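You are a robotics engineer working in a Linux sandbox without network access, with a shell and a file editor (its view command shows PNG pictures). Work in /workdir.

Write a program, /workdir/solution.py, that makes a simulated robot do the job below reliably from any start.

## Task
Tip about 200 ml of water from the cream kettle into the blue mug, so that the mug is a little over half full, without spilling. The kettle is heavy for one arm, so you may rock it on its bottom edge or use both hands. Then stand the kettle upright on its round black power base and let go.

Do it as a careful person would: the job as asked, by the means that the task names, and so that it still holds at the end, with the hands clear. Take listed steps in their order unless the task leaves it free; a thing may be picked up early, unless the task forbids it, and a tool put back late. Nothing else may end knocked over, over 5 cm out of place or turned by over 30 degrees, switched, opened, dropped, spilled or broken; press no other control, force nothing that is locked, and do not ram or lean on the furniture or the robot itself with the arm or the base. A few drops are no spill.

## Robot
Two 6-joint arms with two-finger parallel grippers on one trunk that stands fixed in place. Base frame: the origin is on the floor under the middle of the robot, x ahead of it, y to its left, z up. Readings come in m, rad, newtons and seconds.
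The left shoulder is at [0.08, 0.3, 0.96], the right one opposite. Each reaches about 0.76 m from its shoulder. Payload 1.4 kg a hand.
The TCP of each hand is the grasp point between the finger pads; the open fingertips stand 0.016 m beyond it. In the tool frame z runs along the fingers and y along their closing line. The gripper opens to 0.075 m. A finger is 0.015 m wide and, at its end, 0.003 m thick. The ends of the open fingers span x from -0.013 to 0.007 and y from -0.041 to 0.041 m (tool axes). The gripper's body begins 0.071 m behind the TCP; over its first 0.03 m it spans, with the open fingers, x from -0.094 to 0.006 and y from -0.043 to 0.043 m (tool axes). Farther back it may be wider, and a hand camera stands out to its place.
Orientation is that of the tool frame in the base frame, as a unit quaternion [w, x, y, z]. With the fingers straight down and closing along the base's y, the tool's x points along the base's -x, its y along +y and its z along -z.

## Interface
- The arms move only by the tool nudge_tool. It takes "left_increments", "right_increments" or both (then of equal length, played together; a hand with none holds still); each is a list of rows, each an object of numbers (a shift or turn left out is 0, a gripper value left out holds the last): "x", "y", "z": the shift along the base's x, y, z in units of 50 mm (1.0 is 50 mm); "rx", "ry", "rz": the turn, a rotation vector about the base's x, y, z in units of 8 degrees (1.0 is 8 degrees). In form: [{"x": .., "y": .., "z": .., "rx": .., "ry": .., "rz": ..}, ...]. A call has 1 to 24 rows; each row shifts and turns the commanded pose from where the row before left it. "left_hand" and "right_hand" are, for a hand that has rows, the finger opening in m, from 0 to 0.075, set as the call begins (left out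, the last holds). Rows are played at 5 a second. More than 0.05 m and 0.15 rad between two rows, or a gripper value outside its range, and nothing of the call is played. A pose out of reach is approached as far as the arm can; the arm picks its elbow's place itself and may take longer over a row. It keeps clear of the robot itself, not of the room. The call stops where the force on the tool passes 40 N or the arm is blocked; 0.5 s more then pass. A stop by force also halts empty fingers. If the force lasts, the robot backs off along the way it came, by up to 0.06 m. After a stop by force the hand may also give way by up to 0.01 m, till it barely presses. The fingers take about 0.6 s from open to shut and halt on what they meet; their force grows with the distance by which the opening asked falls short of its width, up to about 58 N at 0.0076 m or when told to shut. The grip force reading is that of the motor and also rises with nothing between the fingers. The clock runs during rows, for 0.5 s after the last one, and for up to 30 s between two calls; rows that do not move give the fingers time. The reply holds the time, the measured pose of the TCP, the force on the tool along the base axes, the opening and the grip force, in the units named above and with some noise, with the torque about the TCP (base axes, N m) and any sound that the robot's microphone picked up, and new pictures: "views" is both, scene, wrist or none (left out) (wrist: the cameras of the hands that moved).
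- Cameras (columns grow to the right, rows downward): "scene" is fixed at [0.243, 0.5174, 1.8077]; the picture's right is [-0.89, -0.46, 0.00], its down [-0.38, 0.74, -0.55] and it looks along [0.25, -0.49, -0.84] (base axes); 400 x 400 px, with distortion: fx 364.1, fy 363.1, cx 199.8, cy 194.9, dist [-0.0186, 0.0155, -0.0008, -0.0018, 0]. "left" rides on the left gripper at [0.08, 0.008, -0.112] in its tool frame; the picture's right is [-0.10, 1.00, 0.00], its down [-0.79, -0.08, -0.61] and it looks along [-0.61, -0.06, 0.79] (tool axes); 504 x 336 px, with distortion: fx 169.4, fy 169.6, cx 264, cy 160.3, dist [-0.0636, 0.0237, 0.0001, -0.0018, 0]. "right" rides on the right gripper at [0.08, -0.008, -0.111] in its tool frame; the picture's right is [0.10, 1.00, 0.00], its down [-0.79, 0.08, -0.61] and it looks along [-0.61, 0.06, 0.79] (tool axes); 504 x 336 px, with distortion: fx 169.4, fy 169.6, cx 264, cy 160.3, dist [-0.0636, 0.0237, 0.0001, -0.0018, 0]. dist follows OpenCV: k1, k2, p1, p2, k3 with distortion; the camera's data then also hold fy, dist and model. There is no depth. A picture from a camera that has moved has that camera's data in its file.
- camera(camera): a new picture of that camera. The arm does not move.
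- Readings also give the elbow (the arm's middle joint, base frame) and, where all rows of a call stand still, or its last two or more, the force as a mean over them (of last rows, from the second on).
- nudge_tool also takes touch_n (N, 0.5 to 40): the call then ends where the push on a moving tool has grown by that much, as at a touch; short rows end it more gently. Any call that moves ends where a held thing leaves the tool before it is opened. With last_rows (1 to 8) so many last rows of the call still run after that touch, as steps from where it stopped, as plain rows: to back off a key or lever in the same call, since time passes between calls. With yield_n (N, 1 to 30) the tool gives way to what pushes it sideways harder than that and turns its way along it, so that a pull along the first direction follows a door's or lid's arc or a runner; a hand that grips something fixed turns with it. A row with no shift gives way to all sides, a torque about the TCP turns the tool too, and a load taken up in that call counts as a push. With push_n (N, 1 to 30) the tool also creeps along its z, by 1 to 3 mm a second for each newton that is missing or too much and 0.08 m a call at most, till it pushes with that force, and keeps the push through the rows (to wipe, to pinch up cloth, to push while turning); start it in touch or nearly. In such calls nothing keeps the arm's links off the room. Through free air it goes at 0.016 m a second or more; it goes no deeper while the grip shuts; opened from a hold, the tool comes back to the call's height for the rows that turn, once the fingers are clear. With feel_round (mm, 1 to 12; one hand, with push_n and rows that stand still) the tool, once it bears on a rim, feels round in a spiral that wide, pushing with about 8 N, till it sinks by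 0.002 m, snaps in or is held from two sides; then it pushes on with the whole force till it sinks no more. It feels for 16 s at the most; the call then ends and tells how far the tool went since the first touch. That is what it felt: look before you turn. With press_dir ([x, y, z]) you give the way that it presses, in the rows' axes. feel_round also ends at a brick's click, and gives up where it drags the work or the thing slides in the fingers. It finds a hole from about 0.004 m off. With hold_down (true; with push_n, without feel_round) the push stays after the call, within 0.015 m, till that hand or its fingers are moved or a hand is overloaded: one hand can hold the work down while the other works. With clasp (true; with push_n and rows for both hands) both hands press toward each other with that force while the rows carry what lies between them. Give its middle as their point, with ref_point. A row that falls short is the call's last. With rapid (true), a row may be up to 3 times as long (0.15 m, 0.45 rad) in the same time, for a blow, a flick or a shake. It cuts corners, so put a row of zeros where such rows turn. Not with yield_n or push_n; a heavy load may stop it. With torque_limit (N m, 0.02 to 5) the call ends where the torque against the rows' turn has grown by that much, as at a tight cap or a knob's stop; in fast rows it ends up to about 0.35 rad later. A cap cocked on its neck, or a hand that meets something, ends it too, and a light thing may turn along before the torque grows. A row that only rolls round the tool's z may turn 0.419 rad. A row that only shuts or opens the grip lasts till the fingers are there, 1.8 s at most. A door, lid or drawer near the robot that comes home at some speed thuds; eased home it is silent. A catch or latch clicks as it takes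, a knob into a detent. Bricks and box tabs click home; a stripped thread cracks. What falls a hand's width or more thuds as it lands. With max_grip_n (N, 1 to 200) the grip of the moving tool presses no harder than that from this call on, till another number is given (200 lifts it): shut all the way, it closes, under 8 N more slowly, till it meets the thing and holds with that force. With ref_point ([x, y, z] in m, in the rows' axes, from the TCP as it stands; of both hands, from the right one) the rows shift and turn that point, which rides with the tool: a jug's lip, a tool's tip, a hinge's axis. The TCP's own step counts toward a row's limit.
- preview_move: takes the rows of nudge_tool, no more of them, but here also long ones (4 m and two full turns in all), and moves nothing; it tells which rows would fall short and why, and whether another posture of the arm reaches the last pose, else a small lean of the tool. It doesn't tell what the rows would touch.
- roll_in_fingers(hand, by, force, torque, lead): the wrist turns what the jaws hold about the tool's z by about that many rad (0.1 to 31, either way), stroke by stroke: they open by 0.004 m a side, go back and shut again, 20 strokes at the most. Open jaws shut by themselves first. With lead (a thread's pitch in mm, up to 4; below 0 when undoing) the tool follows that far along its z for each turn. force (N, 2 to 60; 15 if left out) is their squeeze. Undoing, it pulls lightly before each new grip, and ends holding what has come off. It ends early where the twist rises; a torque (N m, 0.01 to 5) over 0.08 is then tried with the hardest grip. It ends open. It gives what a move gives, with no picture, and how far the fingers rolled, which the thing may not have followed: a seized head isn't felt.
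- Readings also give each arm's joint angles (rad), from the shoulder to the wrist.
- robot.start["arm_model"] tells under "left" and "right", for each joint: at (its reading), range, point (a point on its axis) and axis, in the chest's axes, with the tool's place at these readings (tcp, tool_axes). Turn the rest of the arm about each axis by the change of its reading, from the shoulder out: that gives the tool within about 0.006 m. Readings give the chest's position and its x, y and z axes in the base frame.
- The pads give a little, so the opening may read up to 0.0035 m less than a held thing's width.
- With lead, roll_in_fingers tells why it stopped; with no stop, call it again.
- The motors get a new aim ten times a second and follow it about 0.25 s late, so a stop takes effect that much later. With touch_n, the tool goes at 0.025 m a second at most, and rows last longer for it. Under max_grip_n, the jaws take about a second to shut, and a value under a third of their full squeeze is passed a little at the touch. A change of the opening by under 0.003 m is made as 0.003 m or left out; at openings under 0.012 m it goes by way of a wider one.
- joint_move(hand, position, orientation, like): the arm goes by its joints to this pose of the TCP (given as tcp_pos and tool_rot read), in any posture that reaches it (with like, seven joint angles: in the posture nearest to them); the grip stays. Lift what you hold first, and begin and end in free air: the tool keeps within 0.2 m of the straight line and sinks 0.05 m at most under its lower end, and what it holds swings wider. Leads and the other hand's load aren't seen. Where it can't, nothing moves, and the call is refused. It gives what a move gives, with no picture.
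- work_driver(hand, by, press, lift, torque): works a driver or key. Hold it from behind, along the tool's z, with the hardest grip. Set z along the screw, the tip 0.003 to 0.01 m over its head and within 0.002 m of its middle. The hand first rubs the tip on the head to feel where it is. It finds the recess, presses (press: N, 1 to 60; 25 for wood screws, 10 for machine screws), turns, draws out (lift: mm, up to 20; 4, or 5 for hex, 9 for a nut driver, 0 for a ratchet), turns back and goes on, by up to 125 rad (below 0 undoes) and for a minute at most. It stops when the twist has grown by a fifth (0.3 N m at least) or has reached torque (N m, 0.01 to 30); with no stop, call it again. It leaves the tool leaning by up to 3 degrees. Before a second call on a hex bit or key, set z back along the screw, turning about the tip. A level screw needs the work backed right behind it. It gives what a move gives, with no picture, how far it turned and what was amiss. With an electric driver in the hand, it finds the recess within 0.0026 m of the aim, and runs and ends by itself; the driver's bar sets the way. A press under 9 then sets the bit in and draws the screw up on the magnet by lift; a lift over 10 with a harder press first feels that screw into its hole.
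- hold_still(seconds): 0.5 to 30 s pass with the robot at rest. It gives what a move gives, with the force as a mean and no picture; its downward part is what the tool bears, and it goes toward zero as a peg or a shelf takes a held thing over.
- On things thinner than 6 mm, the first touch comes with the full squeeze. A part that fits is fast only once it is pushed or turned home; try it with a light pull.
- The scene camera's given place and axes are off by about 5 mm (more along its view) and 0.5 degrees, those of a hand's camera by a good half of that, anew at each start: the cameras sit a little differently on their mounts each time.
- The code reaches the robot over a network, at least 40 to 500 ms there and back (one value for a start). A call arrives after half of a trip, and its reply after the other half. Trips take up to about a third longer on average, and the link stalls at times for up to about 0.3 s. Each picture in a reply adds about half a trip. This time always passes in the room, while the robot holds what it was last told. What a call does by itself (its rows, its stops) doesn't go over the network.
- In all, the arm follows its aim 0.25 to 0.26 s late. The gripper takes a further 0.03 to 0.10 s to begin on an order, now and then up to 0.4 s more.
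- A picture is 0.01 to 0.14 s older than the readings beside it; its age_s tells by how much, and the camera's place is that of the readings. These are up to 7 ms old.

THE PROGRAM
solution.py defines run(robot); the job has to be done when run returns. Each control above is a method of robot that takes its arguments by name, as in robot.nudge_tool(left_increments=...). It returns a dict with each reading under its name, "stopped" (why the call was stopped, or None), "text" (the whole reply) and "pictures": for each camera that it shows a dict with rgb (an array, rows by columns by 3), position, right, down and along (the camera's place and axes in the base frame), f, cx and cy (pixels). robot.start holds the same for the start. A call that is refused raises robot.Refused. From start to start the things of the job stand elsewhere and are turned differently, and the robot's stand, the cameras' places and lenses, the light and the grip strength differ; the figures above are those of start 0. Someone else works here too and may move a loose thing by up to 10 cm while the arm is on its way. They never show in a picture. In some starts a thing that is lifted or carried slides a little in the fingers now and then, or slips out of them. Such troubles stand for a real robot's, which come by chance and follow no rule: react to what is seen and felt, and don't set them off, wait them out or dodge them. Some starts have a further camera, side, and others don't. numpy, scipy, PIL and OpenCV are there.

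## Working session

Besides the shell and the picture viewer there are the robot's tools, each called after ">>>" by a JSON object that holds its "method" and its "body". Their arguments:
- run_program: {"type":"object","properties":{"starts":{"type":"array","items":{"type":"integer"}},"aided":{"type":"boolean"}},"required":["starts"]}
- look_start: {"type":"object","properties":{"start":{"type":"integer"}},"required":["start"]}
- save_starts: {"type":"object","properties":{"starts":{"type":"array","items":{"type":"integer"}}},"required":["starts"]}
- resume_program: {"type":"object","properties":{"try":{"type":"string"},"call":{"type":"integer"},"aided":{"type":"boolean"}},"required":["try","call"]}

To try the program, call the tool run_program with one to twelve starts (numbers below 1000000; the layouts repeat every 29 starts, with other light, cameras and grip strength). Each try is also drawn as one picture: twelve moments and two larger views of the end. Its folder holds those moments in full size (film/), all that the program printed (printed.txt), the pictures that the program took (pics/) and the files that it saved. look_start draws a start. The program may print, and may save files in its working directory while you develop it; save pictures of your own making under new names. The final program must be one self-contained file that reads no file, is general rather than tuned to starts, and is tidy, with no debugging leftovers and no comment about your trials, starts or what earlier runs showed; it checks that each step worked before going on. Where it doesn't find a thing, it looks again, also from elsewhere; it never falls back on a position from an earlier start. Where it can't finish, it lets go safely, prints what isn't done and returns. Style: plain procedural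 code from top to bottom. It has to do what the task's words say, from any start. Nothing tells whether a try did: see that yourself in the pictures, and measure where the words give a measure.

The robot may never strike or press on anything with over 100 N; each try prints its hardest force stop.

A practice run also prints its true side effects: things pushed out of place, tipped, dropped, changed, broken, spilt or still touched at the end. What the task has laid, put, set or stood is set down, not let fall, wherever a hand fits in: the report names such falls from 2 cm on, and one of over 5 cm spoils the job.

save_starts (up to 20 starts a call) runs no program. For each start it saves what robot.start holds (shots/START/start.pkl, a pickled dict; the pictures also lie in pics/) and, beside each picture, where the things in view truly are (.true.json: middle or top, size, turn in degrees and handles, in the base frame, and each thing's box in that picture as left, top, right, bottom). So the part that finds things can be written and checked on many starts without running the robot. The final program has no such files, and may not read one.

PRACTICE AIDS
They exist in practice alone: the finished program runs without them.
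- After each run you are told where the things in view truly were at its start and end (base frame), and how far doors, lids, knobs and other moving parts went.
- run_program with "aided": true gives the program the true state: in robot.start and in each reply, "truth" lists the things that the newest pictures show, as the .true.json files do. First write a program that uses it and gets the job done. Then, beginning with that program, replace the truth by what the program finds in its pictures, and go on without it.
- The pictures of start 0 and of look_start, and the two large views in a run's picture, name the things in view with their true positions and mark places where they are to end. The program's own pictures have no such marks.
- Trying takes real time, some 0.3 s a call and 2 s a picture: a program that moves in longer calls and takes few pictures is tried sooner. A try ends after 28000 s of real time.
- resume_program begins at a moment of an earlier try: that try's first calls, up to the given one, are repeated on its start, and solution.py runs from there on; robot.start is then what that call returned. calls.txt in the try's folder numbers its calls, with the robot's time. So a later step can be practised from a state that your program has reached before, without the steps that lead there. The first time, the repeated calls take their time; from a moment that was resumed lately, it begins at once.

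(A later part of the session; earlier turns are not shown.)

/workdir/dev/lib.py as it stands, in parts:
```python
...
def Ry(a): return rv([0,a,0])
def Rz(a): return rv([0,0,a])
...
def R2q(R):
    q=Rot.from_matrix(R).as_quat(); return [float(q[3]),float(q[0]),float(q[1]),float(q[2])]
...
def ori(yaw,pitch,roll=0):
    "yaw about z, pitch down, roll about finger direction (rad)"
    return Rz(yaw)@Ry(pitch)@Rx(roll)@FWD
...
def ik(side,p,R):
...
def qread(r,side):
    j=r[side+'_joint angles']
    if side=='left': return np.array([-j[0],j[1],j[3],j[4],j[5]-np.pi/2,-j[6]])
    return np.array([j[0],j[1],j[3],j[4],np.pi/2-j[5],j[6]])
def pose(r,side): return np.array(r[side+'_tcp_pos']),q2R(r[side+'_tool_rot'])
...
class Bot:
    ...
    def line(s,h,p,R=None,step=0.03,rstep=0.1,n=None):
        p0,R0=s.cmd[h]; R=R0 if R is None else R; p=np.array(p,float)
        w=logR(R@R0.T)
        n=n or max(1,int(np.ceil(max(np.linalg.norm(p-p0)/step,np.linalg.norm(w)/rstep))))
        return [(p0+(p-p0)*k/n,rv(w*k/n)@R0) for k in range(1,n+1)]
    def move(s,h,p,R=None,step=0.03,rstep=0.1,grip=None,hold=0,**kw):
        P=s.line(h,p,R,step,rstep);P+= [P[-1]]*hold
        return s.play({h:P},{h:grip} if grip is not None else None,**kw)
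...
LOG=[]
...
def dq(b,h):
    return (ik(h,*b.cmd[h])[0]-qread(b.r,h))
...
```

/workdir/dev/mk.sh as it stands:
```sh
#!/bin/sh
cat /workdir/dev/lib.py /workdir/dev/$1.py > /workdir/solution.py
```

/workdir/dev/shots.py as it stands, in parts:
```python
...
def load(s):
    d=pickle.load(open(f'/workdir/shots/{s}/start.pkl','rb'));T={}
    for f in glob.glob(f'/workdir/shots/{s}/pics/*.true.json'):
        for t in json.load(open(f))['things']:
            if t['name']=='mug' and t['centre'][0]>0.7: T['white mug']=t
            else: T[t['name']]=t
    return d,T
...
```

View /workdir/view/a.png

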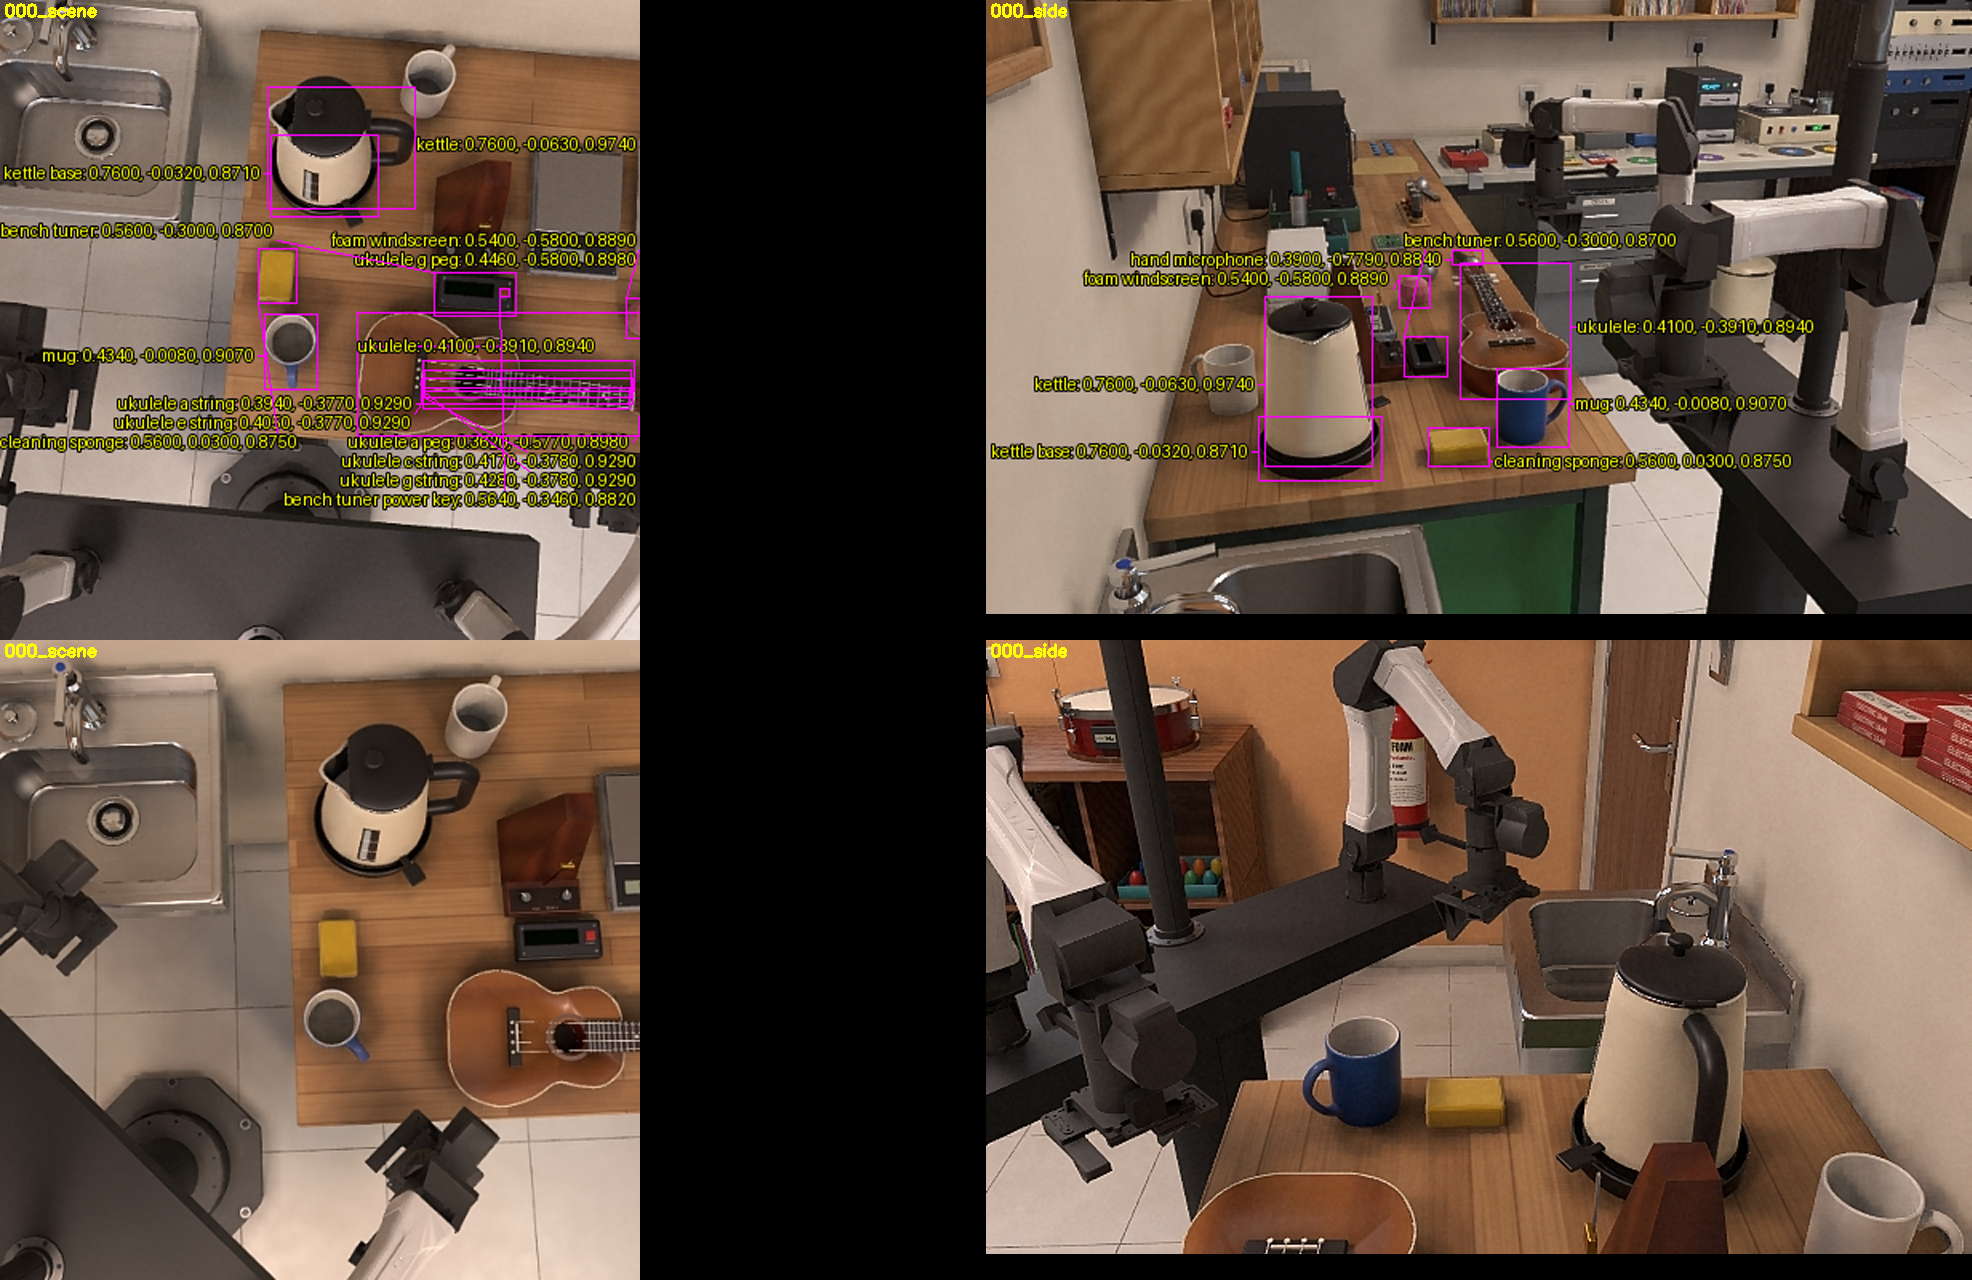

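View /workdir/view/k.png

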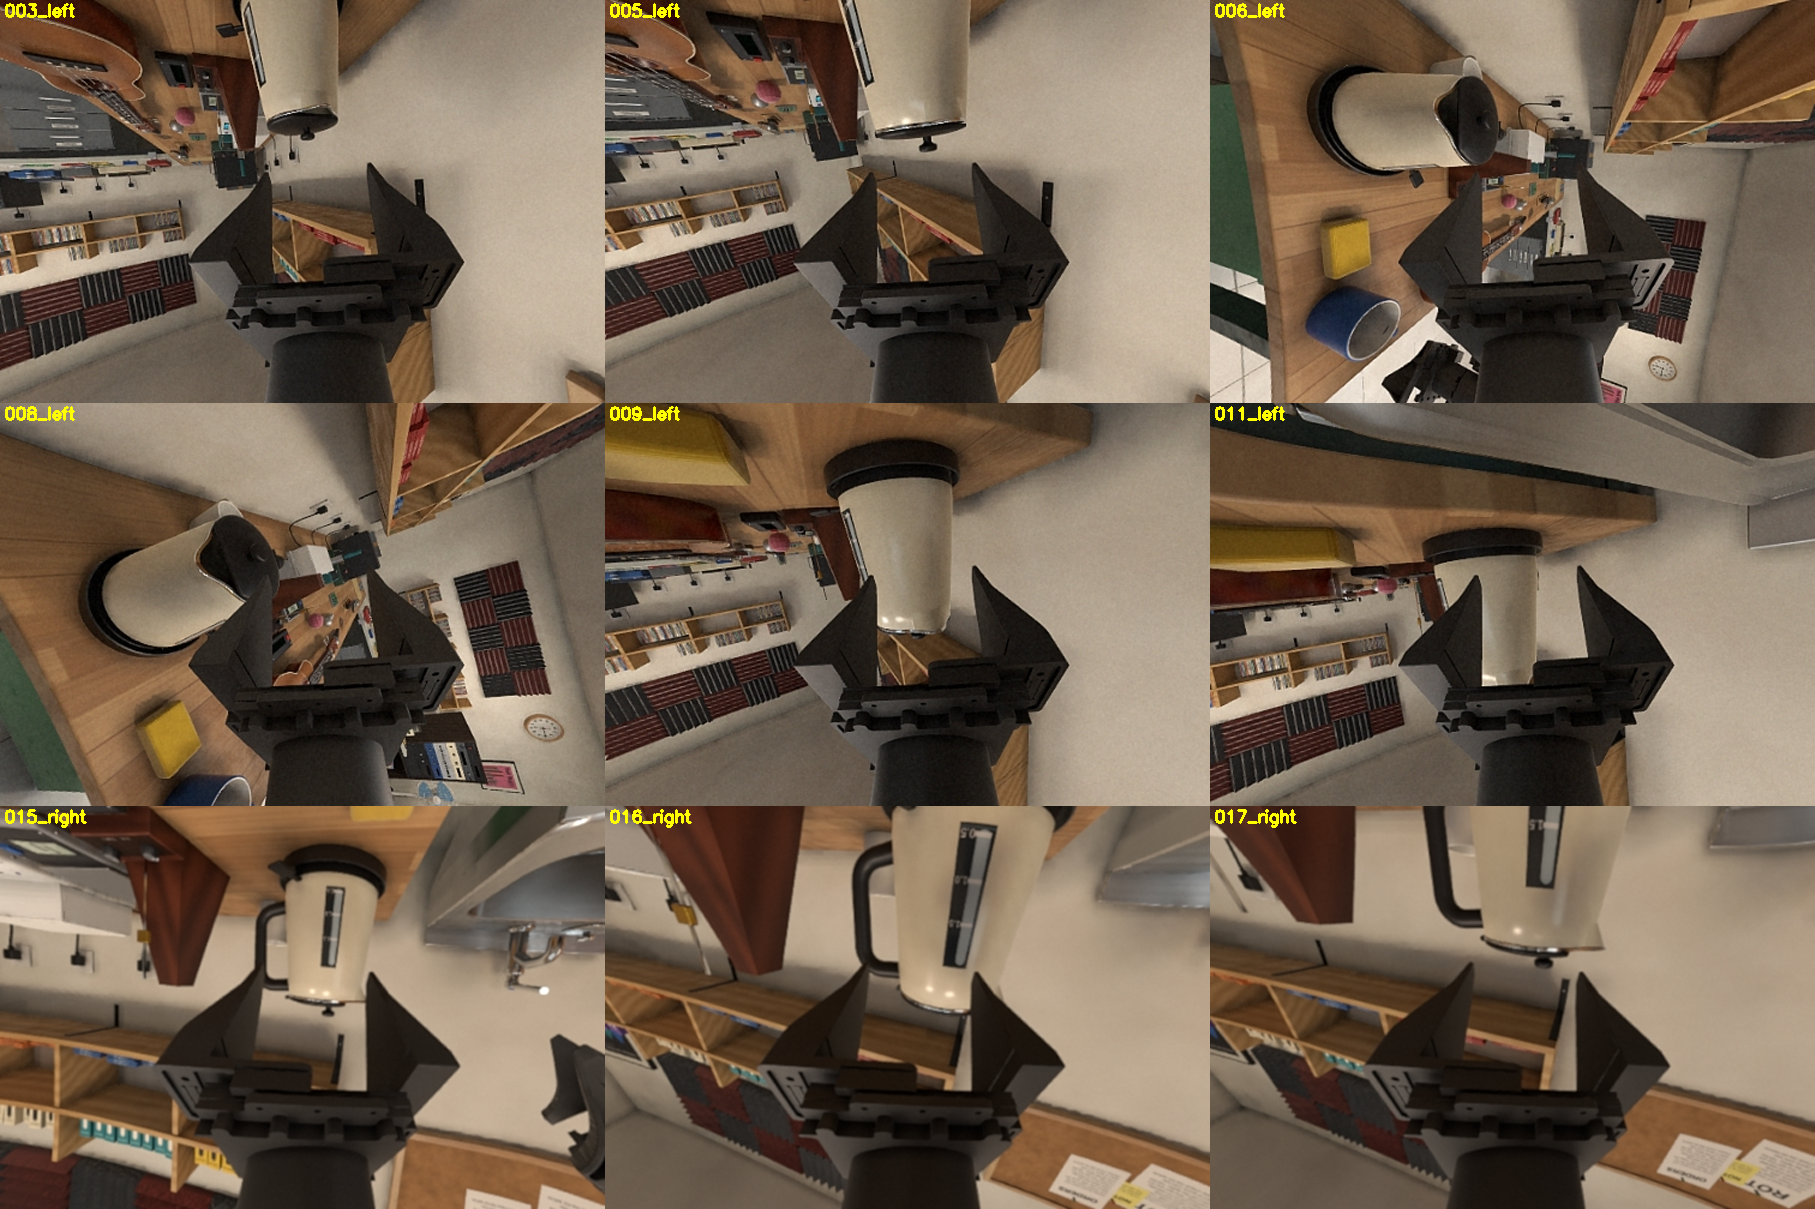

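```bash
cd /workdir; cat > dev/feas.py <<'E'
import sys; sys.path.insert(0,'/workdir/dev')
from lib import *
import itertools
ST={'A1':((0.772,0.161),-45),'A2':((0.772,0.091),-45),'B1':((0.76,0.118),-90),'B2':((0.76,0.018),-90),'B3':((0.81,0.118),-90),'B4':((0.76,0.068),-90),'B5':((0.76,-0.032),-90)}
def bench(st):
    c,y=ST[st];R=Rz((y+90)*D);return np.r_[c,0],R
LIM=np.array([[-150,150],[-88,118],[2,175],[-88,88],[-88,88],[-118,118]])*D
def rock(c,phi,th,G,R0):
    "c axis foot, phi pour dir; G in kettle frame"
    K=Rz(phi);T=Ry(th);P=np.array([0.072,0,0])
    return c+K@(P+T@(G-P)),K@T@R0
FING=np.array([[x,s*(0.0115+t),z] for s in(-1,1) for (t,z,xs) in((0.003,0.016,(-.007,.007)),(0.012,0,(-.01,.008)),(0.022,-0.02,(-.015,.01)),(0.033,-0.04,(-.02,.015)),(0.04,-0.055,(-.025,.02)),(0.04,-0.08,(-.03,.03)),(0.04,-0.10,(-.03,.03))) for x in xs]+[[0.1,s*0.025,-0.11] for s in(-1,1)])
def clear(G,R0):
    P=G+FING@R0.T
    return (np.hypot(P[:,0],P[:,1])-(0.078-0.016*P[:,2]/0.196)).min()
def best(c,phi,thmax=58):
    out=[]
    for psi in range(-40,31,10):
        for pit in (-10,0,10,20):
            for h in (0.09,0.12,0.145):
                G=np.array([-0.123,0,h]);R0=ori((90-psi)*D,pit*D)
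                cl=clear(G,R0)
                if cl<0.003: continue
                if (G+FING@R0.T)[:,2].min()<-0.016+0.015: continue
                m=min(ik('left',*rock(c,phi,t*D,G,R0))[1] for t in (0,20,40,thmax))
                out.append((round(m*1000),psi,pit,h,round(cl*1000)))
    return max(out)
if __name__=='__main__':
    for st in ST:
        o,B=bench(st);print(st)
        for d in ((0,0),(0,0.03),(-0.03,0.03),(-0.04,0.05),(-0.06,0.03),(-0.06,0.06)):
            s=f'  d={d}'
            for phi in (-160,-145,-135,-125,-115):
                c=o+B@np.r_[d,0.876];ph=phi*D+np.arctan2(B[1,0],B[0,0])
                s+=f'  {phi}:{best(c,ph)[:4]}'
            print(s)
E
time python dev/feas.py
```

```text
A1
  d=(0, 0)  -160:(9, -10, -10, 0.12)  -145:(28, -10, -10, 0.12)  -135:(5, 0, -10, 0.12)  -125:(-21, 0, -10, 0.12)  -115:(-50, 0, -10, 0.12)
  d=(0, 0.03)  -160:(29, -10, -10, 0.12)  -145:(55, -10, -10, 0.12)  -135:(31, 0, -10, 0.12)  -125:(6, 0, -10, 0.12)  -115:(-23, 0, -10, 0.12)
  d=(-0.03, 0.03)  -160:(51, -10, -10, 0.12)  -145:(66, -10, -10, 0.12)  -135:(42, 0, -10, 0.12)  -125:(16, 0, -10, 0.12)  -115:(-13, 0, -10, 0.12)
  d=(-0.04, 0.05)  -160:(72, -10, -10, 0.12)  -145:(88, -10, -10, 0.12)  -135:(63, 0, -10, 0.12)  -125:(37, 0, -10, 0.12)  -115:(8, 0, -10, 0.12)
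  d=(-0.06, 0.03)  -160:(73, -10, -10, 0.12)  -145:(76, -10, -10, 0.12)  -135:(51, 0, -10, 0.12)  -125:(25, 0, -10, 0.12)  -115:(-5, 0, -10, 0.12)
  d=(-0.06, 0.06)  -160:(94, -10, -10, 0.12)  -145:(104, -10, -10, 0.12)  -135:(78, 0, -10, 0.12)  -125:(52, 0, -10, 0.12)  -115:(23, 0, -10, 0.12)
A2
  d=(0, 0)  -160:(7, -10, -10, 0.12)  -145:(0, -10, -10, 0.12)  -135:(-24, 0, -10, 0.12)  -125:(-52, 0, -10, 0.12)  -115:(-82, 10, -10, 0.12)
  d=(0, 0.03)  -160:(30, -10, -10, 0.12)  -145:(28, -10, -10, 0.12)  -135:(3, 0, -10, 0.12)  -125:(-24, 0, -10, 0.12)  -115:(-54, 0, -10, 0.12)
  d=(-0.03, 0.03)  -160:(49, -10, -10, 0.12)  -145:(36, 0, -10, 0.12)  -135:(11, 0, -10, 0.12)  -125:(-17, 0, -10, 0.12)  -115:(-47, 0, -10, 0.12)
  d=(-0.04, 0.05)  -160:(71, -10, -10, 0.12)  -145:(57, -10, -10, 0.12)  -135:(32, 0, -10, 0.12)  -125:(4, 0, -10, 0.12)  -115:(-26, 0, -10, 0.12)
  d=(-0.06, 0.03)  -160:(68, -10, -10, 0.12)  -145:(43, 0, -10, 0.12)  -135:(18, 0, -10, 0.12)  -125:(-11, 0, -10, 0.12)  -115:(-41, 0, -10, 0.12)
  d=(-0.06, 0.06)  -160:(91, -10, -10, 0.12)  -145:(71, 0, -10, 0.12)  -135:(46, 0, -10, 0.12)  -125:(18, 0, -10, 0.12)  -115:(-13, 0, -10, 0.12)
B1
  d=(0, 0)  -160:(-124, -10, -10, 0.12)  -145:(-72, -10, -10, 0.12)  -135:(-39, -10, -10, 0.12)  -125:(-8, -10, -10, 0.12)  -115:(21, -10, -10, 0.12)
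  d=(0, 0.03)  -160:(-126, -10, -10, 0.12)  -145:(-74, -10, -10, 0.12)  -135:(-40, -10, -10, 0.12)  -125:(-8, -10, -10, 0.12)  -115:(21, -10, -10, 0.12)
  d=(-0.03, 0.03)  -160:(-96, -10, -10, 0.12)  -145:(-44, -10, -10, 0.12)  -135:(-10, -10, -10, 0.12)  -125:(22, -10, -10, 0.12)  -115:(51, -10, -10, 0.12)
  d=(-0.04, 0.05)  -160:(-88, -10, -10, 0.12)  -145:(-36, -10, -10, 0.12)  -135:(-2, -10, -10, 0.12)  -125:(31, -10, -10, 0.12)  -115:(61, -10, -10, 0.12)
  d=(-0.06, 0.03)  -160:(-66, -10, -10, 0.12)  -145:(-14, -10, -10, 0.12)  -135:(20, -10, -10, 0.12)  -125:(52, -10, -10, 0.12)  -115:(81, -10, -10, 0.12)
  d=(-0.06, 0.06)  -160:(-69, -10, -10, 0.12)  -145:(-17, -10, -10, 0.12)  -135:(17, -10, -10, 0.12)  -125:(50, -10, -10, 0.12)  -115:(80, -10, -10, 0.12)
B2
  d=(0, 0)  -160:(-129, -10, -10, 0.12)  -145:(-78, -10, -10, 0.12)  -135:(-46, -10, -10, 0.12)  -125:(-17, -10, -10, 0.12)  -115:(8, -10, -10, 0.12)
  d=(0, 0.03)  -160:(-126, -10, -10, 0.12)  -145:(-75, -10, -10, 0.12)  -135:(-42, -10, -10, 0.12)  -125:(-12, -10, -10, 0.12)  -115:(14, -10, -10, 0.12)
  d=(-0.03, 0.03)  -160:(-96, -10, -10, 0.12)  -145:(-45, -10, -10, 0.12)  -135:(-12, -10, -10, 0.12)  -125:(17, -10, -10, 0.12)  -115:(43, -10, -10, 0.12)
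  d=(-0.04, 0.05)  -160:(-85, -10, -10, 0.12)  -145:(-33, -10, -10, 0.12)  -135:(-1, -10, -10, 0.12)  -125:(29, -10, -10, 0.12)  -115:(56, -10, -10, 0.12)
  d=(-0.06, 0.03)  -160:(-66, -10, -10, 0.12)  -145:(-15, -10, -10, 0.12)  -135:(17, -10, -10, 0.12)  -125:(47, -10, -10, 0.12)  -115:(72, -10, -10, 0.12)
  d=(-0.06, 0.06)  -160:(-65, -10, -10, 0.12)  -145:(-13, -10, -10, 0.12)  -135:(20, -10, -10, 0.12)  -125:(50, -10, -10, 0.12)  -115:(77, -10, -10, 0.12)
B3
  d=(0, 0)  -160:(-174, -10, -10, 0.12)  -145:(-122, -10, -10, 0.12)  -135:(-89, -10, -10, 0.12)  -125:(-57, -10, -10, 0.12)  -115:(-29, -10, -10, 0.12)
  d=(0, 0.03)  -160:(-176, -10, -10, 0.12)  -145:(-124, -10, -10, 0.12)  -135:(-90, -10, -10, 0.12)  -125:(-58, -10, -10, 0.12)  -115:(-29, -10, -10, 0.12)
  d=(-0.03, 0.03)  -160:(-146, -10, -10, 0.12)  -145:(-94, -10, -10, 0.12)  -135:(-60, -10, -10, 0.12)  -125:(-28, -10, -10, 0.12)  -115:(1, -10, -10, 0.12)
  d=(-0.04, 0.05)  -160:(-138, -10, -10, 0.12)  -145:(-85, -10, -10, 0.12)  -135:(-51, -10, -10, 0.12)  -125:(-19, -10, -10, 0.12)  -115:(11, -10, -10, 0.12)
  d=(-0.06, 0.03)  -160:(-116, -10, -10, 0.12)  -145:(-64, -10, -10, 0.12)  -135:(-30, -10, -10, 0.12)  -125:(2, -10, -10, 0.12)  -115:(31, -10, -10, 0.12)
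  d=(-0.06, 0.06)  -160:(-119, -10, -10, 0.12)  -145:(-66, -10, -10, 0.12)  -135:(-32, -10, -10, 0.12)  -125:(0, -10, -10, 0.12)  -115:(30, -10, -10, 0.12)
B4
  d=(0, 0)  -160:(-125, -10, -10, 0.12)  -145:(-73, -10, -10, 0.12)  -135:(-41, -10, -10, 0.12)  -125:(-10, -10, -10, 0.12)  -115:(16, -10, -10, 0.12)
  d=(0, 0.03)  -160:(-124, -10, -10, 0.12)  -145:(-72, -10, -10, 0.12)  -135:(-39, -10, -10, 0.12)  -125:(-8, -10, -10, 0.12)  -115:(20, -10, -10, 0.12)
  d=(-0.03, 0.03)  -160:(-94, -10, -10, 0.12)  -145:(-42, -10, -10, 0.12)  -135:(-9, -10, -10, 0.12)  -125:(22, -10, -10, 0.12)  -115:(49, -10, -10, 0.12)
  d=(-0.04, 0.05)  -160:(-85, -10, -10, 0.12)  -145:(-33, -10, -10, 0.12)  -135:(1, -10, -10, 0.12)  -125:(32, -10, -10, 0.12)  -115:(61, -10, -10, 0.12)
  d=(-0.06, 0.03)  -160:(-64, -10, -10, 0.12)  -145:(-12, -10, -10, 0.12)  -135:(21, -10, -10, 0.12)  -125:(52, -10, -10, 0.12)  -115:(79, -10, -10, 0.12)
  d=(-0.06, 0.06)  -160:(-65, -10, -10, 0.12)  -145:(-13, -10, -10, 0.12)  -135:(21, -10, -10, 0.12)  -125:(52, -10, -10, 0.12)  -115:(81, -10, -10, 0.12)
B5
  d=(0, 0)  -160:(-136, -10, -10, 0.12)  -145:(-86, -10, -10, 0.12)  -135:(-55, -10, -10, 0.12)  -125:(-27, -10, -10, 0.12)  -115:(-18, -10, -10, 0.12)
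  d=(0, 0.03)  -160:(-131, -10, -10, 0.12)  -145:(-81, -10, -10, 0.12)  -135:(-49, -10, -10, 0.12)  -125:(-21, -10, -10, 0.12)  -115:(-2, -10, -10, 0.12)
  d=(-0.03, 0.03)  -160:(-102, -10, -10, 0.12)  -145:(-51, -10, -10, 0.12)  -135:(-20, -10, -10, 0.12)  -125:(9, -10, -10, 0.12)  -115:(23, -10, -10, 0.12)
  d=(-0.04, 0.05)  -160:(-89, -10, -10, 0.12)  -145:(-38, -10, -10, 0.12)  -135:(-7, -10, -10, 0.12)  -125:(22, -10, -10, 0.12)  -115:(42, -10, -10, 0.12)
  d=(-0.06, 0.03)  -160:(-72, -10, -10, 0.12)  -145:(-22, -10, -10, 0.12)  -135:(10, -10, -10, 0.12)  -125:(38, -10, -10, 0.12)  -115:(47, -10, -10, 0.12)
  d=(-0.06, 0.06)  -160:(-68, -10, -10, 0.12)  -145:(-17, -10, -10, 0.12)  -135:(15, -10, -10, 0.12)  -125:(44, -10, -10, 0.12)  -115:(63, -10, -10, 0.12)
real	0m3.073s
user	0m3.102s
sys	0m0.048s
```

```bash
cd /workdir; cat dev/e5.py; for r in 011_start23 012_start4; do cut -c1-230 runs/$r/printed.txt | head -40; done
```

```text
def run(robot):
    b=Bot(robot); h='right'
    b.cmd[h]=(np.array([0.765,-0.159,0.985]),ori(0,10*D))
    p,R=pose(b.r,h); C=np.array([0.76,-0.034,0.876])
    p=C+Rz(12*D)@(p-C); R=Rz(12*D)@R
    b.move(h,p,R,step=0.005); brief(b,h)
    u=Rz(12*D)@[0,1,0]; ax=np.cross([0,0,1],u); piv=C+0.076*u
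    for a in range(3,70,3):
        Q=rv(ax*a*D); pt=piv+Q@(p-piv); Rt=Q@R
        Rt=Ry(-min(a,30)/30*12*D)@Rt
        f=max(0,5*(1-a/35))
        if ik(h,pt,Rt)[1]<0.001: print('reach');break
        b.move(h,*loaded(h,pt,Rt,[0,0,f],pt),step=0.008,views='scene' if a%9==0 else 'none'); brief(b,h,f'a{a}')
        if a%9==0: b.pic('side')
        if b.r['stopped']: break
        r p=[0.787 -0.157 0.994] ypr=[11 9 -3] lag=[2 2 -1] dq=[-0.1 1.2 -1.9 0.6 1.0 0.8] F=[-14 -2 -2] M=[-0.2 -0.2 -0.2] w=21.8 | K[0.765 -0.068 0.974] y-79 t0 z0.876 B[0.760 -0.032 0.871] y-90
a3      r p=[0.786 -0.153 0.997] ypr=[11 9 -3] lag=[2 5 58] dq=[0.5 -2.3 -2.2 -2.7 -0.4 -1.7] F=[-8 -3 -8] M=[0.3 -0.3 0.1] w=21.8 | K[0.765 -0.068 0.974] y-79 t0 z0.876 B[0.760 -0.032 0.871] y-90
a6      r p=[0.786 -0.151 1.002] ypr=[11 9 -5] lag=[1 8 59] dq=[0.9 -2.4 -1.7 -3.4 -0.6 -3.1] F=[-8 -4 -6] M=[0.6 0.1 0.2] w=21.8 | K[0.764 -0.065 0.976] y-79 t1 z0.876 B[0.760 -0.032 0.871] y-90
a9      r p=[0.784 -0.145 1.010] ypr=[10 8 -8] lag=[0 10 55] dq=[1.2 -2.0 -1.4 -3.9 -0.8 -4.0] F=[4 -2 -3] M=[0.7 0.4 0.3] w=21.8 | K[0.763 -0.061 0.981] y-79 t4 z0.875 B[0.760 -0.032 0.871] y-90
a12     r p=[0.782 -0.138 1.022] ypr=[9 7 -11] lag=[-0 10 48] dq=[1.1 -1.8 -1.0 -4.1 -0.6 -3.8] F=[6 -1 -2] M=[0.7 0.6 0.4] w=21.8 | K[0.761 -0.054 0.986] y-78 t7 z0.873 B[0.760 -0.032 0.871] y-90
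a15     r p=[0.781 -0.130 1.032] ypr=[9 5 -14] lag=[-1 10 42] dq=[1.1 -1.3 -1.2 -3.4 -0.5 -4.1] F=[15 2 0] M=[0.6 0.8 0.2] w=21.8 | K[0.759 -0.048 0.991] y-78 t11 z0.872 B[0.760 -0.032 0.871] y-90
a18     r p=[0.778 -0.117 1.045] ypr=[8 4 -19] lag=[-0 6 32] dq=[0.5 -0.9 -0.7 -3.7 0.0 -2.5] F=[-12 -4 -4] M=[0.4 0.1 0.1] w=21.8 | K[0.756 -0.038 0.998] y-77 t16 z0.871 B[0.760 -0.032 0.871] y-90
a21     r p=[0.775 -0.108 1.054] ypr=[8 2 -22] lag=[1 6 26] dq=[0.6 -0.1 -1.0 -3.5 -0.2 -2.8] F=[-10 -5 -1] M=[0.4 0.4 0.2] w=21.8 | K[0.754 -0.031 1.002] y-77 t19 z0.87 B[0.760 -0.032 0.871] y-90
a24     r p=[0.773 -0.097 1.063] ypr=[8 1 -25] lag=[1 4 19] dq=[0.5 0.0 -0.4 -3.8 -0.5 -2.4] F=[-17 -8 -2] M=[0.4 0.3 0.4] w=21.8 | K[0.751 -0.022 1.007] y-76 t23 z0.869 B[0.760 -0.032 0.871] y-90
a27     r p=[0.771 -0.086 1.072] ypr=[8 -1 -28] lag=[1 4 12] dq=[0.4 0.4 -0.3 -3.3 -0.4 -2.4] F=[6 1 1] M=[0.3 0.5 0.4] w=21.8 | K[0.749 -0.015 1.010] y-75 t27 z0.868 B[0.760 -0.032 0.871] y-90
a30     r p=[0.769 -0.075 1.080] ypr=[7 -3 -32] lag=[1 3 6] dq=[0.3 1.3 -1.6 -1.8 -0.5 -2.3] F=[-12 -5 -0] M=[0.3 0.4 0.3] w=21.6 | K[0.746 -0.007 1.013] y-74 t30 z0.867 B[0.760 -0.032 0.871] y-90
reach
        l p=[0.586 0.171 1.144] ypr=[-15 39 0] lag=[14 -11 6] dq=[-0.9 1.3 -1.3 -0.9 1.0 -1.0] F=[1 1 1] M=[0.0 0.1 -0.1] w=75.0 | K[0.794 0.068 0.974] y-45 t0 z0.876 B[0.772 0.091 0.871] y-45
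        l p=[0.645 0.130 1.118] ypr=[-15 23 0] lag=[15 -10 12] dq=[-0.6 6.3 -12.3 4.8 0.4 -0.6] F=[-3 1 -2] M=[0.1 0.1 0.0] w=75.0 | K[0.794 0.068 0.974] y-45 t0 z0.876 B[0.772 0.091 0.871] y-45
        l p=[0.649 0.129 1.182] ypr=[-14 21 90] lag=[11 -9 18] dq=[-0.1 6.0 -13.5 6.7 -1.0 0.3] F=[11 -5 6] M=[-0.0 0.1 0.0] w=75.0 | K[0.794 0.068 0.974] y-45 t0 z0.876 B[0.772 0.091 0.871] y-45
        l p=[0.683 0.116 1.169] ypr=[-14 9 110] lag=[17 -6 1] dq=[0.4 5.0 -9.0 4.7 -1.3 0.4] F=[0 -1 3] M=[0.0 0.1 0.1] w=75.0 | K[0.794 0.068 0.974] y-45 t0 z0.876 B[0.772 0.091 0.871] y-45
        l p=[0.627 0.167 0.984] ypr=[-15 27 0] lag=[13 -7 16] dq=[-0.4 1.8 -5.0 1.5 0.2 -0.5] F=[6 -1 0] M=[0.1 -0.0 0.0] w=75.0 | K[0.794 0.068 0.974] y-45 t0 z0.876 B[0.772 0.091 0.871] y-45
        l p=[0.626 0.206 0.923] ypr=[-15 36 -0] lag=[14 -6 7] dq=[-0.6 2.4 -5.1 1.9 0.5 -0.3] F=[-4 0 -0] M=[-0.0 0.1 0.1] w=75.0 | K[0.794 0.068 0.974] y-45 t0 z0.876 B[0.772 0.091 0.871] y-45
        r p=[0.597 -0.054 1.038] ypr=[34 35 -0] lag=[3 4 22] dq=[0.1 3.3 -10.7 8.0 0.4 -0.4] F=[-6 -2 -1] M=[-0.0 0.1 -0.1] w=75.0 | K[0.794 0.068 0.974] y-45 t0 z0.876 B[0.772 0.091 0.871] y-45
        r p=[0.684 -0.006 1.010] ypr=[29 16 -1] lag=[-4 6 -10] dq=[0.6 2.1 -5.1 7.0 -0.0 1.0] F=[-3 -2 6] M=[-0.4 0.4 0.1] w=75.0 | K[0.794 0.068 0.974] y-45 t0 z0.876 B[0.772 0.091 0.871] y-45
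        r p=[0.680 0.019 1.075] ypr=[30 15 0] lag=[0 1 25] dq=[0.2 9.0 -23.7 15.1 -0.4 0.1] F=[-10 -5 -4] M=[0.0 -0.1 0.0] w=75.0 | K[0.794 0.068 0.974] y-45 t0 z0.876 B[0.772 0.091 0.871] y-45
```

```bash
cd /workdir; cat > dev/e7.py <<'E'
def run(robot):
    b=Bot(robot); rng=np.random.default_rng(0); h='left'
    def log(tag):
        r=b.r;p,R=pose(r,h);c=b.cmd[h]
        LOG.append((tag,h,c,{k:v for k,v in r.items() if k!='pictures'})); pickle.dump(LOG,open('log.pkl','wb'))
        if tag[0]!='f': print(tag,'lag',np.round((c[0]-p)*1000,1),'dq',np.round(dq(b,h)/D,1),'m',round(ik(h,*c)[1],3),r['text'][:0])
    b.move(h,[0.45,0.3,1.05],ori(0,50*D));log('s')
    n=0
    while n<40:
        a=rng.uniform(-20,0)*D;d=rng.uniform(0.5,0.77);p=np.array([0.06+d*np.cos(a),0.3+d*np.sin(a),rng.uniform(1.0,1.15)])
        if p[0]>0.6 and p[1]<0.27: continue
        R=ori(a+rng.uniform(-20,20)*D,rng.uniform(-10,45)*D,rng.uniform(-40,40)*D)
        if min(ik(h,*x)[1] for x in b.line(h,p,R))<0.004: continue
        b.move(h,p,R);log('f');n+=1
        if n%4==0: b.r=robot.hold_still(seconds=1.0);log('fh')
    b.move(h,[0.6,0.3,1.05],ori(0,10*D));log('home')
    b.move(h,[0.87,0.3,1.05],ori(0,10*D));log('far');print(b.r['text'][:300])
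    b.move(h,[0.6,0.3,1.05],ori(0,10*D));log('home')
    b.move(h,[0.80,0.3,1.05],ori(0,10*D));log('near')
    b.move(h,[0.6,0.3,1.05],ori(0,10*D));log('home')
    b.r=robot.joint_move(hand=h,position=[0.6,0.3,1.08],orientation=R2q(ori(0,10*D)));b.cmd[h]=(np.array([0.6,0.3,1.08]),ori(0,10*D));log('joint')
    b.move(h,[0.6,0.3,1.05],ori(0,10*D));log('home')
    b.move(h,[0.7,0.3,1.05],ori(0,10*D));log('out')
    b.move(h,[0.6,0.3,1.05],ori(0,10*D));log('home')
E
sh dev/mk.sh e7
```

```text
(no output)
```

>>> {"method": "run_program", "body": {"starts": [4], "aided": true}}

```text
start 4: the program ran to its end; ended at 141 s after 60 calls; force stops 0; side effects: none; picture: runs/014_start4/film.png
truly, at the start (base frame, m): kettle middle [0.794, 0.068, 0.974], turned -45.0 degrees; mug middle [0.499, -0.091, 0.907], turned -96.0 degrees; kettle base middle [0.772, 0.091, 0.871], turned -45.0 degrees; ukulele middle [0.779, -0.41, 0.894], turned -137.0 degrees; cleaning sponge middle [0.587, -0.007, 0.875]; plug middle [0.511, 0.61, 0.886], turned -45.0 degrees; tap head middle [0.585, 0.514, 1.009], turned to 0.0 degrees (shut 0.0, open 85.0); ukulele a string middle [0.757, -0.412, 0.929], slid to -0.0 (shut 0.0, open 0.003); ukulele e string middle [0.765, -0.404, 0.929], slid to -0.0 (shut 0.0, open 0.003); ukulele g string middle [0.782, -0.389, 0.929], slid to -0.0 (shut 0.0, open 0.003); picks drawer middle [0.748, -0.242, 0.66], slid to 0.0 (shut 0.0, open 0.35); bench tuner middle [0.82, -0.24, 0.87], turned -45.0 degrees; kettle switch middle [0.743, -0.017, 0.898], turned to 0.0 degrees (shut 0.0, open 14.0)
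truly, at the end (base frame, m): kettle middle [0.794, 0.068, 0.974], turned -45.0 degrees; mug middle [0.499, -0.091, 0.907], turned -96.0 degrees; kettle base middle [0.772, 0.091, 0.871], turned -45.0 degrees; tap head middle [0.585, 0.514, 1.009], turned to 0.0 degrees (shut 0.0, open 85.0); kettle lid middle [0.775, 0.088, 1.075], turned to -0.0 degrees (shut 0.0, open 82.0); ukulele middle [0.779, -0.41, 0.894], turned -137.0 degrees; cleaning sponge middle [0.587, -0.007, 0.875]; plug middle [0.511, 0.61, 0.886], turned -45.0 degrees; ukulele a string middle [0.757, -0.412, 0.929], slid to -0.0 (shut 0.0, open 0.003); kettle switch middle [0.743, -0.017, 0.898], turned to 0.0 degrees (shut 0.0, open 14.0); ukulele e string middle [0.765, -0.404, 0.929], slid to -0.0 (shut 0.0, open 0.003); ukulele g string middle [0.782, -0.389, 0.929], slid to -0.0 (shut 0.0, open 0.003); picks drawer middle [0.748, -0.242, 0.66], slid to 0.0 (shut 0.0, open 0.35); string packet middle [0.916, 0.166, 1.304], turned -45.0 degrees; bench tuner middle [0.82, -0.24, 0.87], turned -45.0 degrees; string packet middle [0.916, 0.166, 1.312], turned -46.0 degrees
truly, parts that move: tap head turns from 0 (shut) to 85 (open) degrees: 0 at the start, 0 to 0 on the way, 0 at the end; ukulele a string slides from 0 (shut) to 3 (open) mm: -0 at the start, -0 to -0 on the way, -0 at the end; ukulele e string slides from 0 (shut) to 3 (open) mm: -0 at the start, -0 to -0 on the way, -0 at the end; ukulele g string slides from 0 (shut) to 3 (open) mm: -0 at the start, -0 to -0 on the way, -0 at the end; picks drawer slides from 0 (shut) to 350 (open) mm: 0 at the start, 0 to 0 on the way, 0 at the end; kettle switch turns from 0 (shut) to 14 (open) degrees: 0 at the start, 0 to 0 on the way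, 0 at the end; kettle lid turns from 0 (shut) to 82 (open) degrees: -0 at the start, -0 to -0 on the way, -0 at the end; metronome run knob turns from 0 (shut) to 90 (open) degrees: 0 at the start, 0 to 0 on the way, 0 at the end
s lag [2.5 0.1 3.3] dq [ 0.  -0.2 -0.1 -0.7 -0.  -0.3] m 0.124 
home lag [-0.3 -0.6  4.3] dq [ 0.  -0.4 -0.2  0.3 -0.1 -0.7] m 0.177 
clock: 128.0
left_tcp_pos: [0.7929, 0.3008, 1.0431]
left_tool_rot: [0.634, 0.004, 0.773, 0.004]
left_force: [3.5, -1.1, 0.2]
left_moment: [0.02, 0.1, 0.0]
left_grip_width: 0.075
left_gripper_force: 0.1
left_joint angles: [0.0, 1.192, 0.0, 0.312, 0.264, 1.573, -0.012]
left_elbow: [0.3249, 0.3002, 1.0
home lag [73.7  0.5 -7.1] dq [  0.1  16.3 -16.6   1.2  -0.   -0.7] m 0.177 
near lag [78.7 -1.  -8.5] dq [  0.   32.8 -58.7  26.2  -0.   -0.7] m -0.005 
home lag [73.7 -1.3 -3.3] dq [ -0.1  16.1 -16.3   0.4   0.2  -0.7] m 0.177 
joint lag [ 2.4  0.2 -1.6] dq [ 0.   0.5 -0.5  0.1  0.1 -0.3] m 0.16 
home lag [ 0.6 -0.6 -8.4] dq [-0.1  0.7  0.6 -0.9  0.1 -0.3] m 0.177 
out lag [ 3.4  0.2 -2.4] dq [ 0.   0.8 -1.   0.4  0.1 -0.3] m 0.088 
home lag [-1.8  0.   3.5] dq [ 0.  -0.6  0.6 -0.4  0.1 -0.3] m 0.177
```

```bash
cd /workdir; cat > /tmp/an.py <<'E'
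import sys; sys.path.insert(0,'/workdir/dev')
from lib import *
L=pickle.load(open('runs/014_start4/log.pkl','rb'))
prev=None
for tag,h,c,r in L[:52]:
    q=qread(r,h);qc=ik(h,*c)[0];p,R=pose(r,h)
    mv=np.sign(q-prev) if prev is not None else 0*q
    print(tag.ljust(2),np.round((qc-q)/D,1),mv.astype(int),'lag',np.round((c[0]-p)*1000).astype(int),'m',round(ik(h,*c)[1],3),r[h+'_force'])
    prev=q
E
python /tmp/an.py
```

```text
s  [ 0.  -0.2 -0.1 -0.7 -0.  -0.3] [0 0 0 0 0 0] lag [3 0 3] m 0.124 [3.4, 0.0, 0.3]
f  [-0.4  1.3 -0.6 -1.6  0.4  0.4] [-1  1 -1 -1  1  1] lag [ 2 -3 -4] m 0.046 [-13.1, 1.8, 1.3]
f  [ 0.2 -1.  -0.9  0.5 -0.2 -0.4] [ 1 -1 -1  1 -1 -1] lag [-2  1 16] m 0.027 [-5.7, -0.3, -4.8]
f  [-0.3 -0.9  0.2 -0.4  0.   0.1] [ 1 -1  1  1 -1  1] lag [-1 -3  9] m 0.034 [6.1, 0.3, 0.6]
f  [-0.1 -0.   0.2 -0.6  0.2 -0.5] [-1 -1  1 -1  1 -1] lag [ 0 -1  0] m 0.196 [4.3, -0.5, 0.9]
fh [-0.1 -0.   0.2 -0.6  0.4 -0.5] [ 0  0  0  0 -1  0] lag [0 0 0] m 0.196 [2.9, -0.4, -0.2]
f  [ 0.3  1.2 -1.3  0.4  0.1  0.1] [ 1  1 -1  1 -1  1] lag [ 4  3 -3] m 0.041 [-9.7, 0.1, -5.1]
f  [ 0.3 -0.5 -0.9  0.4 -0.2 -0.6] [ 1 -1 -1  1  1 -1] lag [-1  2 10] m 0.023 [-4.4, -0.7, -6.2]
f  [ 0.2  0.9  0.5 -0.9 -0.6  0. ] [ 1 -1  1 -1 -1  1] lag [  1   1 -10] m 0.129 [0.2, -0.7, 2.5]
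f  [ 0.2  0.7 -0.1 -0.3  0.2 -0.4] [ 1  1 -1  1  1 -1] lag [ 3  2 -5] m 0.011 [-9.2, -0.1, -5.0]
fh [ 0.2  0.8  0.7 -0.3  0.3 -0.4] [ 0 -1 -1  0 -1  0] lag [  2   2 -11] m 0.011 [2.9, 0.2, 3.2]
f  [ 0.3 -0.5  0.4 -1.  -0.6 -0.2] [ 1 -1  1 -1 -1  1] lag [-1  1  4] m 0.12 [4.9, 0.5, 2.4]
f  [-0.1  1.1 -1.2 -0.1  0.2 -0.5] [-1  1 -1 -1  1 -1] lag [ 5 -2 -1] m 0.094 [-7.5, 1.1, 0.2]
f  [ 0.  -0.1  0.1 -0.1 -0.8 -0.4] [-1 -1  1 -1 -1  1] lag [ 0 -2  1] m 0.194 [4.4, -1.1, -0.3]
f  [ 0.2  0.8 -1.3 -0.6 -0.2 -0.6] [ 1  1 -1  1 -1 -1] lag [4 2 3] m 0.007 [-5.4, -1.3, -2.1]
fh [ 0.2  0.5 -0.7 -0.5 -0.3 -0.6] [ 0  1 -1 -1  1  0] lag [3 1 1] m 0.007 [8.4, 0.5, 3.8]
f  [ 0.  -0.4  0.2 -0.7 -0.  -0. ] [-1 -1  1 -1  1  1] lag [0 0 4] m 0.155 [8.2, -1.2, 2.2]
f  [-0.3 -0.3 -0.4 -0.8 -0.1 -1. ] [-1 -1 -1  1 -1 -1] lag [ 0 -4 10] m 0.121 [-2.1, 1.5, -5.1]
f  [ 0.1  1.4 -1.3 -0.8  0.6  0.2] [ 1  1 -1  1  1  1] lag [ 6  2 -1] m 0.029 [-13.6, 1.0, -5.8]
f  [ 0.1 -0.5  0.6 -1.1 -0.1 -0.9] [ 1 -1  1 -1 -1 -1] lag [0 0 4] m 0.152 [3.4, -0.9, 0.5]
fh [ 0.1 -0.5  0.6 -1.1 -0.1 -0.9] [0 0 0 0 0 0] lag [0 0 5] m 0.152 [4.6, -0.8, 0.8]
f  [-0.1  1.  -0.6 -1.1  0.   0. ] [-1  1  0 -1  1  1] lag [ 5 -2  0] m 0.148 [-3.3, 2.1, 1.0]
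f  [ 0.3  1.2 -0.  -0.9 -0.6 -0.3] [ 1  1  1 -1 -1  1] lag [ 3  1 -8] m 0.184 [-1.3, -1.0, 2.1]
f  [-0.2  0.8 -0.6 -0.   0.3 -0.4] [-1 -1 -1  1  1 -1] lag [ 3 -2 -3] m 0.107 [-5.3, 3.0, -5.0]
f  [ 0.4  1.2 -0.9 -1.3  0.2 -0.6] [ 1  1 -1 -1  1 -1] lag [ 7  3 -1] m 0.091 [-10.6, 0.4, -2.5]
fh [ 0.3  1.2 -0.7 -1.3  0.2 -0.6] [ 1  0 -1  0  0  0] lag [ 7  3 -2] m 0.091 [-5.6, 0.8, -1.0]
f  [-0.2  0.7  0.1 -1.4 -0.4  0.1] [-1 -1  1 -1 -1  1] lag [ 1 -3  0] m 0.241 [-0.9, 0.5, 1.1]
f  [ 0.2  0.1 -0.5 -0.4 -0.1 -0.7] [ 1 -1 -1  1 -1 -1] lag [3 1 6] m 0.184 [-1.0, -0.4, -3.6]
f  [-0.3  1.7 -1.5 -1.1  0.4  0.3] [-1  1 -1 -1  1  1] lag [ 5 -2 -2] m 0.047 [-12.4, 1.0, 0.7]
f  [-0.1  0.   0.3  0.2  0.3 -0. ] [-1 -1  1 -1  1  1] lag [-1  1 -2] m 0.21 [5.1, -2.7, -0.2]
fh [-0.1 -0.1  0.2  0.2  0.3 -0. ] [0 1 1 0 0 0] lag [-1  1 -2] m 0.21 [4.3, -1.6, -0.3]
f  [ 0.   1.5 -1.5  0.3  0.  -0.7] [ 1  1 -1  1 -1 -1] lag [ 5  0 -5] m 0.031 [-12.6, -0.1, -4.5]
f  [-0.1 -0.2  0.3 -0.7  0.3  0.1] [-1 -1  1 -1 -1  1] lag [ 0 -1  2] m 0.145 [7.3, -1.6, 1.6]
f  [ 0.2  1.4  0.3 -1.4 -0.2  0.1] [-1  1  1 -1 -1  1] lag [ 3  0 -8] m 0.186 [-2.5, 0.1, 0.3]
f  [ 0.1  1.1 -0.3 -0.4 -0.2 -0.8] [ 1  1 -1  1 -1 -1] lag [ 4  0 -5] m 0.055 [-8.2, -0.7, -4.9]
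fh [ 0.1  1.1 -0.3 -0.4 -0.2 -0.8] [0 0 0 0 0 0] lag [ 4  0 -5] m 0.055 [-6.3, 0.6, -3.2]
f  [ 0.   1.3  0.2 -1.1 -0.   0.1] [ 1 -1  1 -1 -1  1] lag [  3   0 -11] m 0.121 [0.2, -0.9, 1.5]
f  [ 0.1 -0.2  0.8 -1.5 -0.2 -0.6] [ 1 -1  1 -1 -1 -1] lag [-2  0  2] m 0.215 [5.2, -0.4, 0.1]
f  [-0.5  1.  -0.6 -0.1  0.8 -0. ] [-1  1 -1  1  1  1] lag [ 3 -3 -6] m 0.049 [-11.4, -0.2, -4.0]
f  [-0.1 -0.4  0.6 -1.   0.   0.2] [-1 -1  1 -1  1  1] lag [-1  0  3] m 0.182 [7.8, -1.0, 1.1]
fh [-0.1 -0.4  0.5 -1.   0.   0.3] [ 0  0  1  0  0 -1] lag [-1  0  3] m 0.182 [4.5, -0.8, 0.2]
f  [ 0.   0.7 -0.2 -0.2  0.6 -0. ] [ 1  1 -1  1  1  1] lag [ 1  1 -4] m 0.167 [-1.9, 0.0, 0.1]
f  [-0.1 -0.2  0.4 -0.8  0.  -0.4] [ 1 -1  1 -1 -1 -1] lag [-1 -1  2] m 0.197 [1.6, -2.0, -0.4]
f  [-0.   1.  -0.6 -0.2  0.1  0.1] [ 1  1 -1  1 -1  1] lag [ 3  1 -4] m 0.149 [-5.2, -2.0, -2.2]
f  [-0.2  0.9  0.  -0.8  0.8 -0.6] [-1  1 -1  1  1 -1] lag [ 5 -2 -6] m 0.03 [-7.4, 3.9, -6.9]
fh [-0.1  0.9  0.  -0.7  0.6 -0.6] [-1  0  0 -1  1 -1] lag [ 5 -1 -6] m 0.03 [-3.7, 2.0, -3.0]
f  [ 0.2 -0.1  0.6 -1.1  0.6 -0.5] [ 1 -1  1 -1  1 -1] lag [2 2 0] m 0.09 [6.5, -3.0, 2.2]
f  [ 0.1 -0.   0.4 -1.2  0.2  0.2] [ 1 -1  1 -1  1  1] lag [0 2 1] m 0.169 [4.9, -1.7, 1.9]
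f  [ 0.1 -0.4 -0.2 -0.6 -0.1  0.3] [ 1 -1 -1  1 -1  1] lag [0 1 7] m 0.153 [-1.4, -1.4, -2.4]
f  [-0.2  0.8 -1.1 -0.6  0.6  0.2] [-1  1 -1 -1  1  1] lag [ 1 -2  3] m 0.009 [-8.7, 2.0, -0.9]
fh [-0.2  0.7 -0.6 -0.5  0.6  0.2] [ 0  1 -1 -1  0  0] lag [ 1 -2 -3] m 0.009 [8.9, -0.7, 1.4]
home [ 0.  -0.4 -0.2  0.3 -0.1 -0.7] [ 1 -1  1 -1 -1 -1] lag [ 0 -1  4] m 0.177 [3.9, -0.3, -1.0]
```

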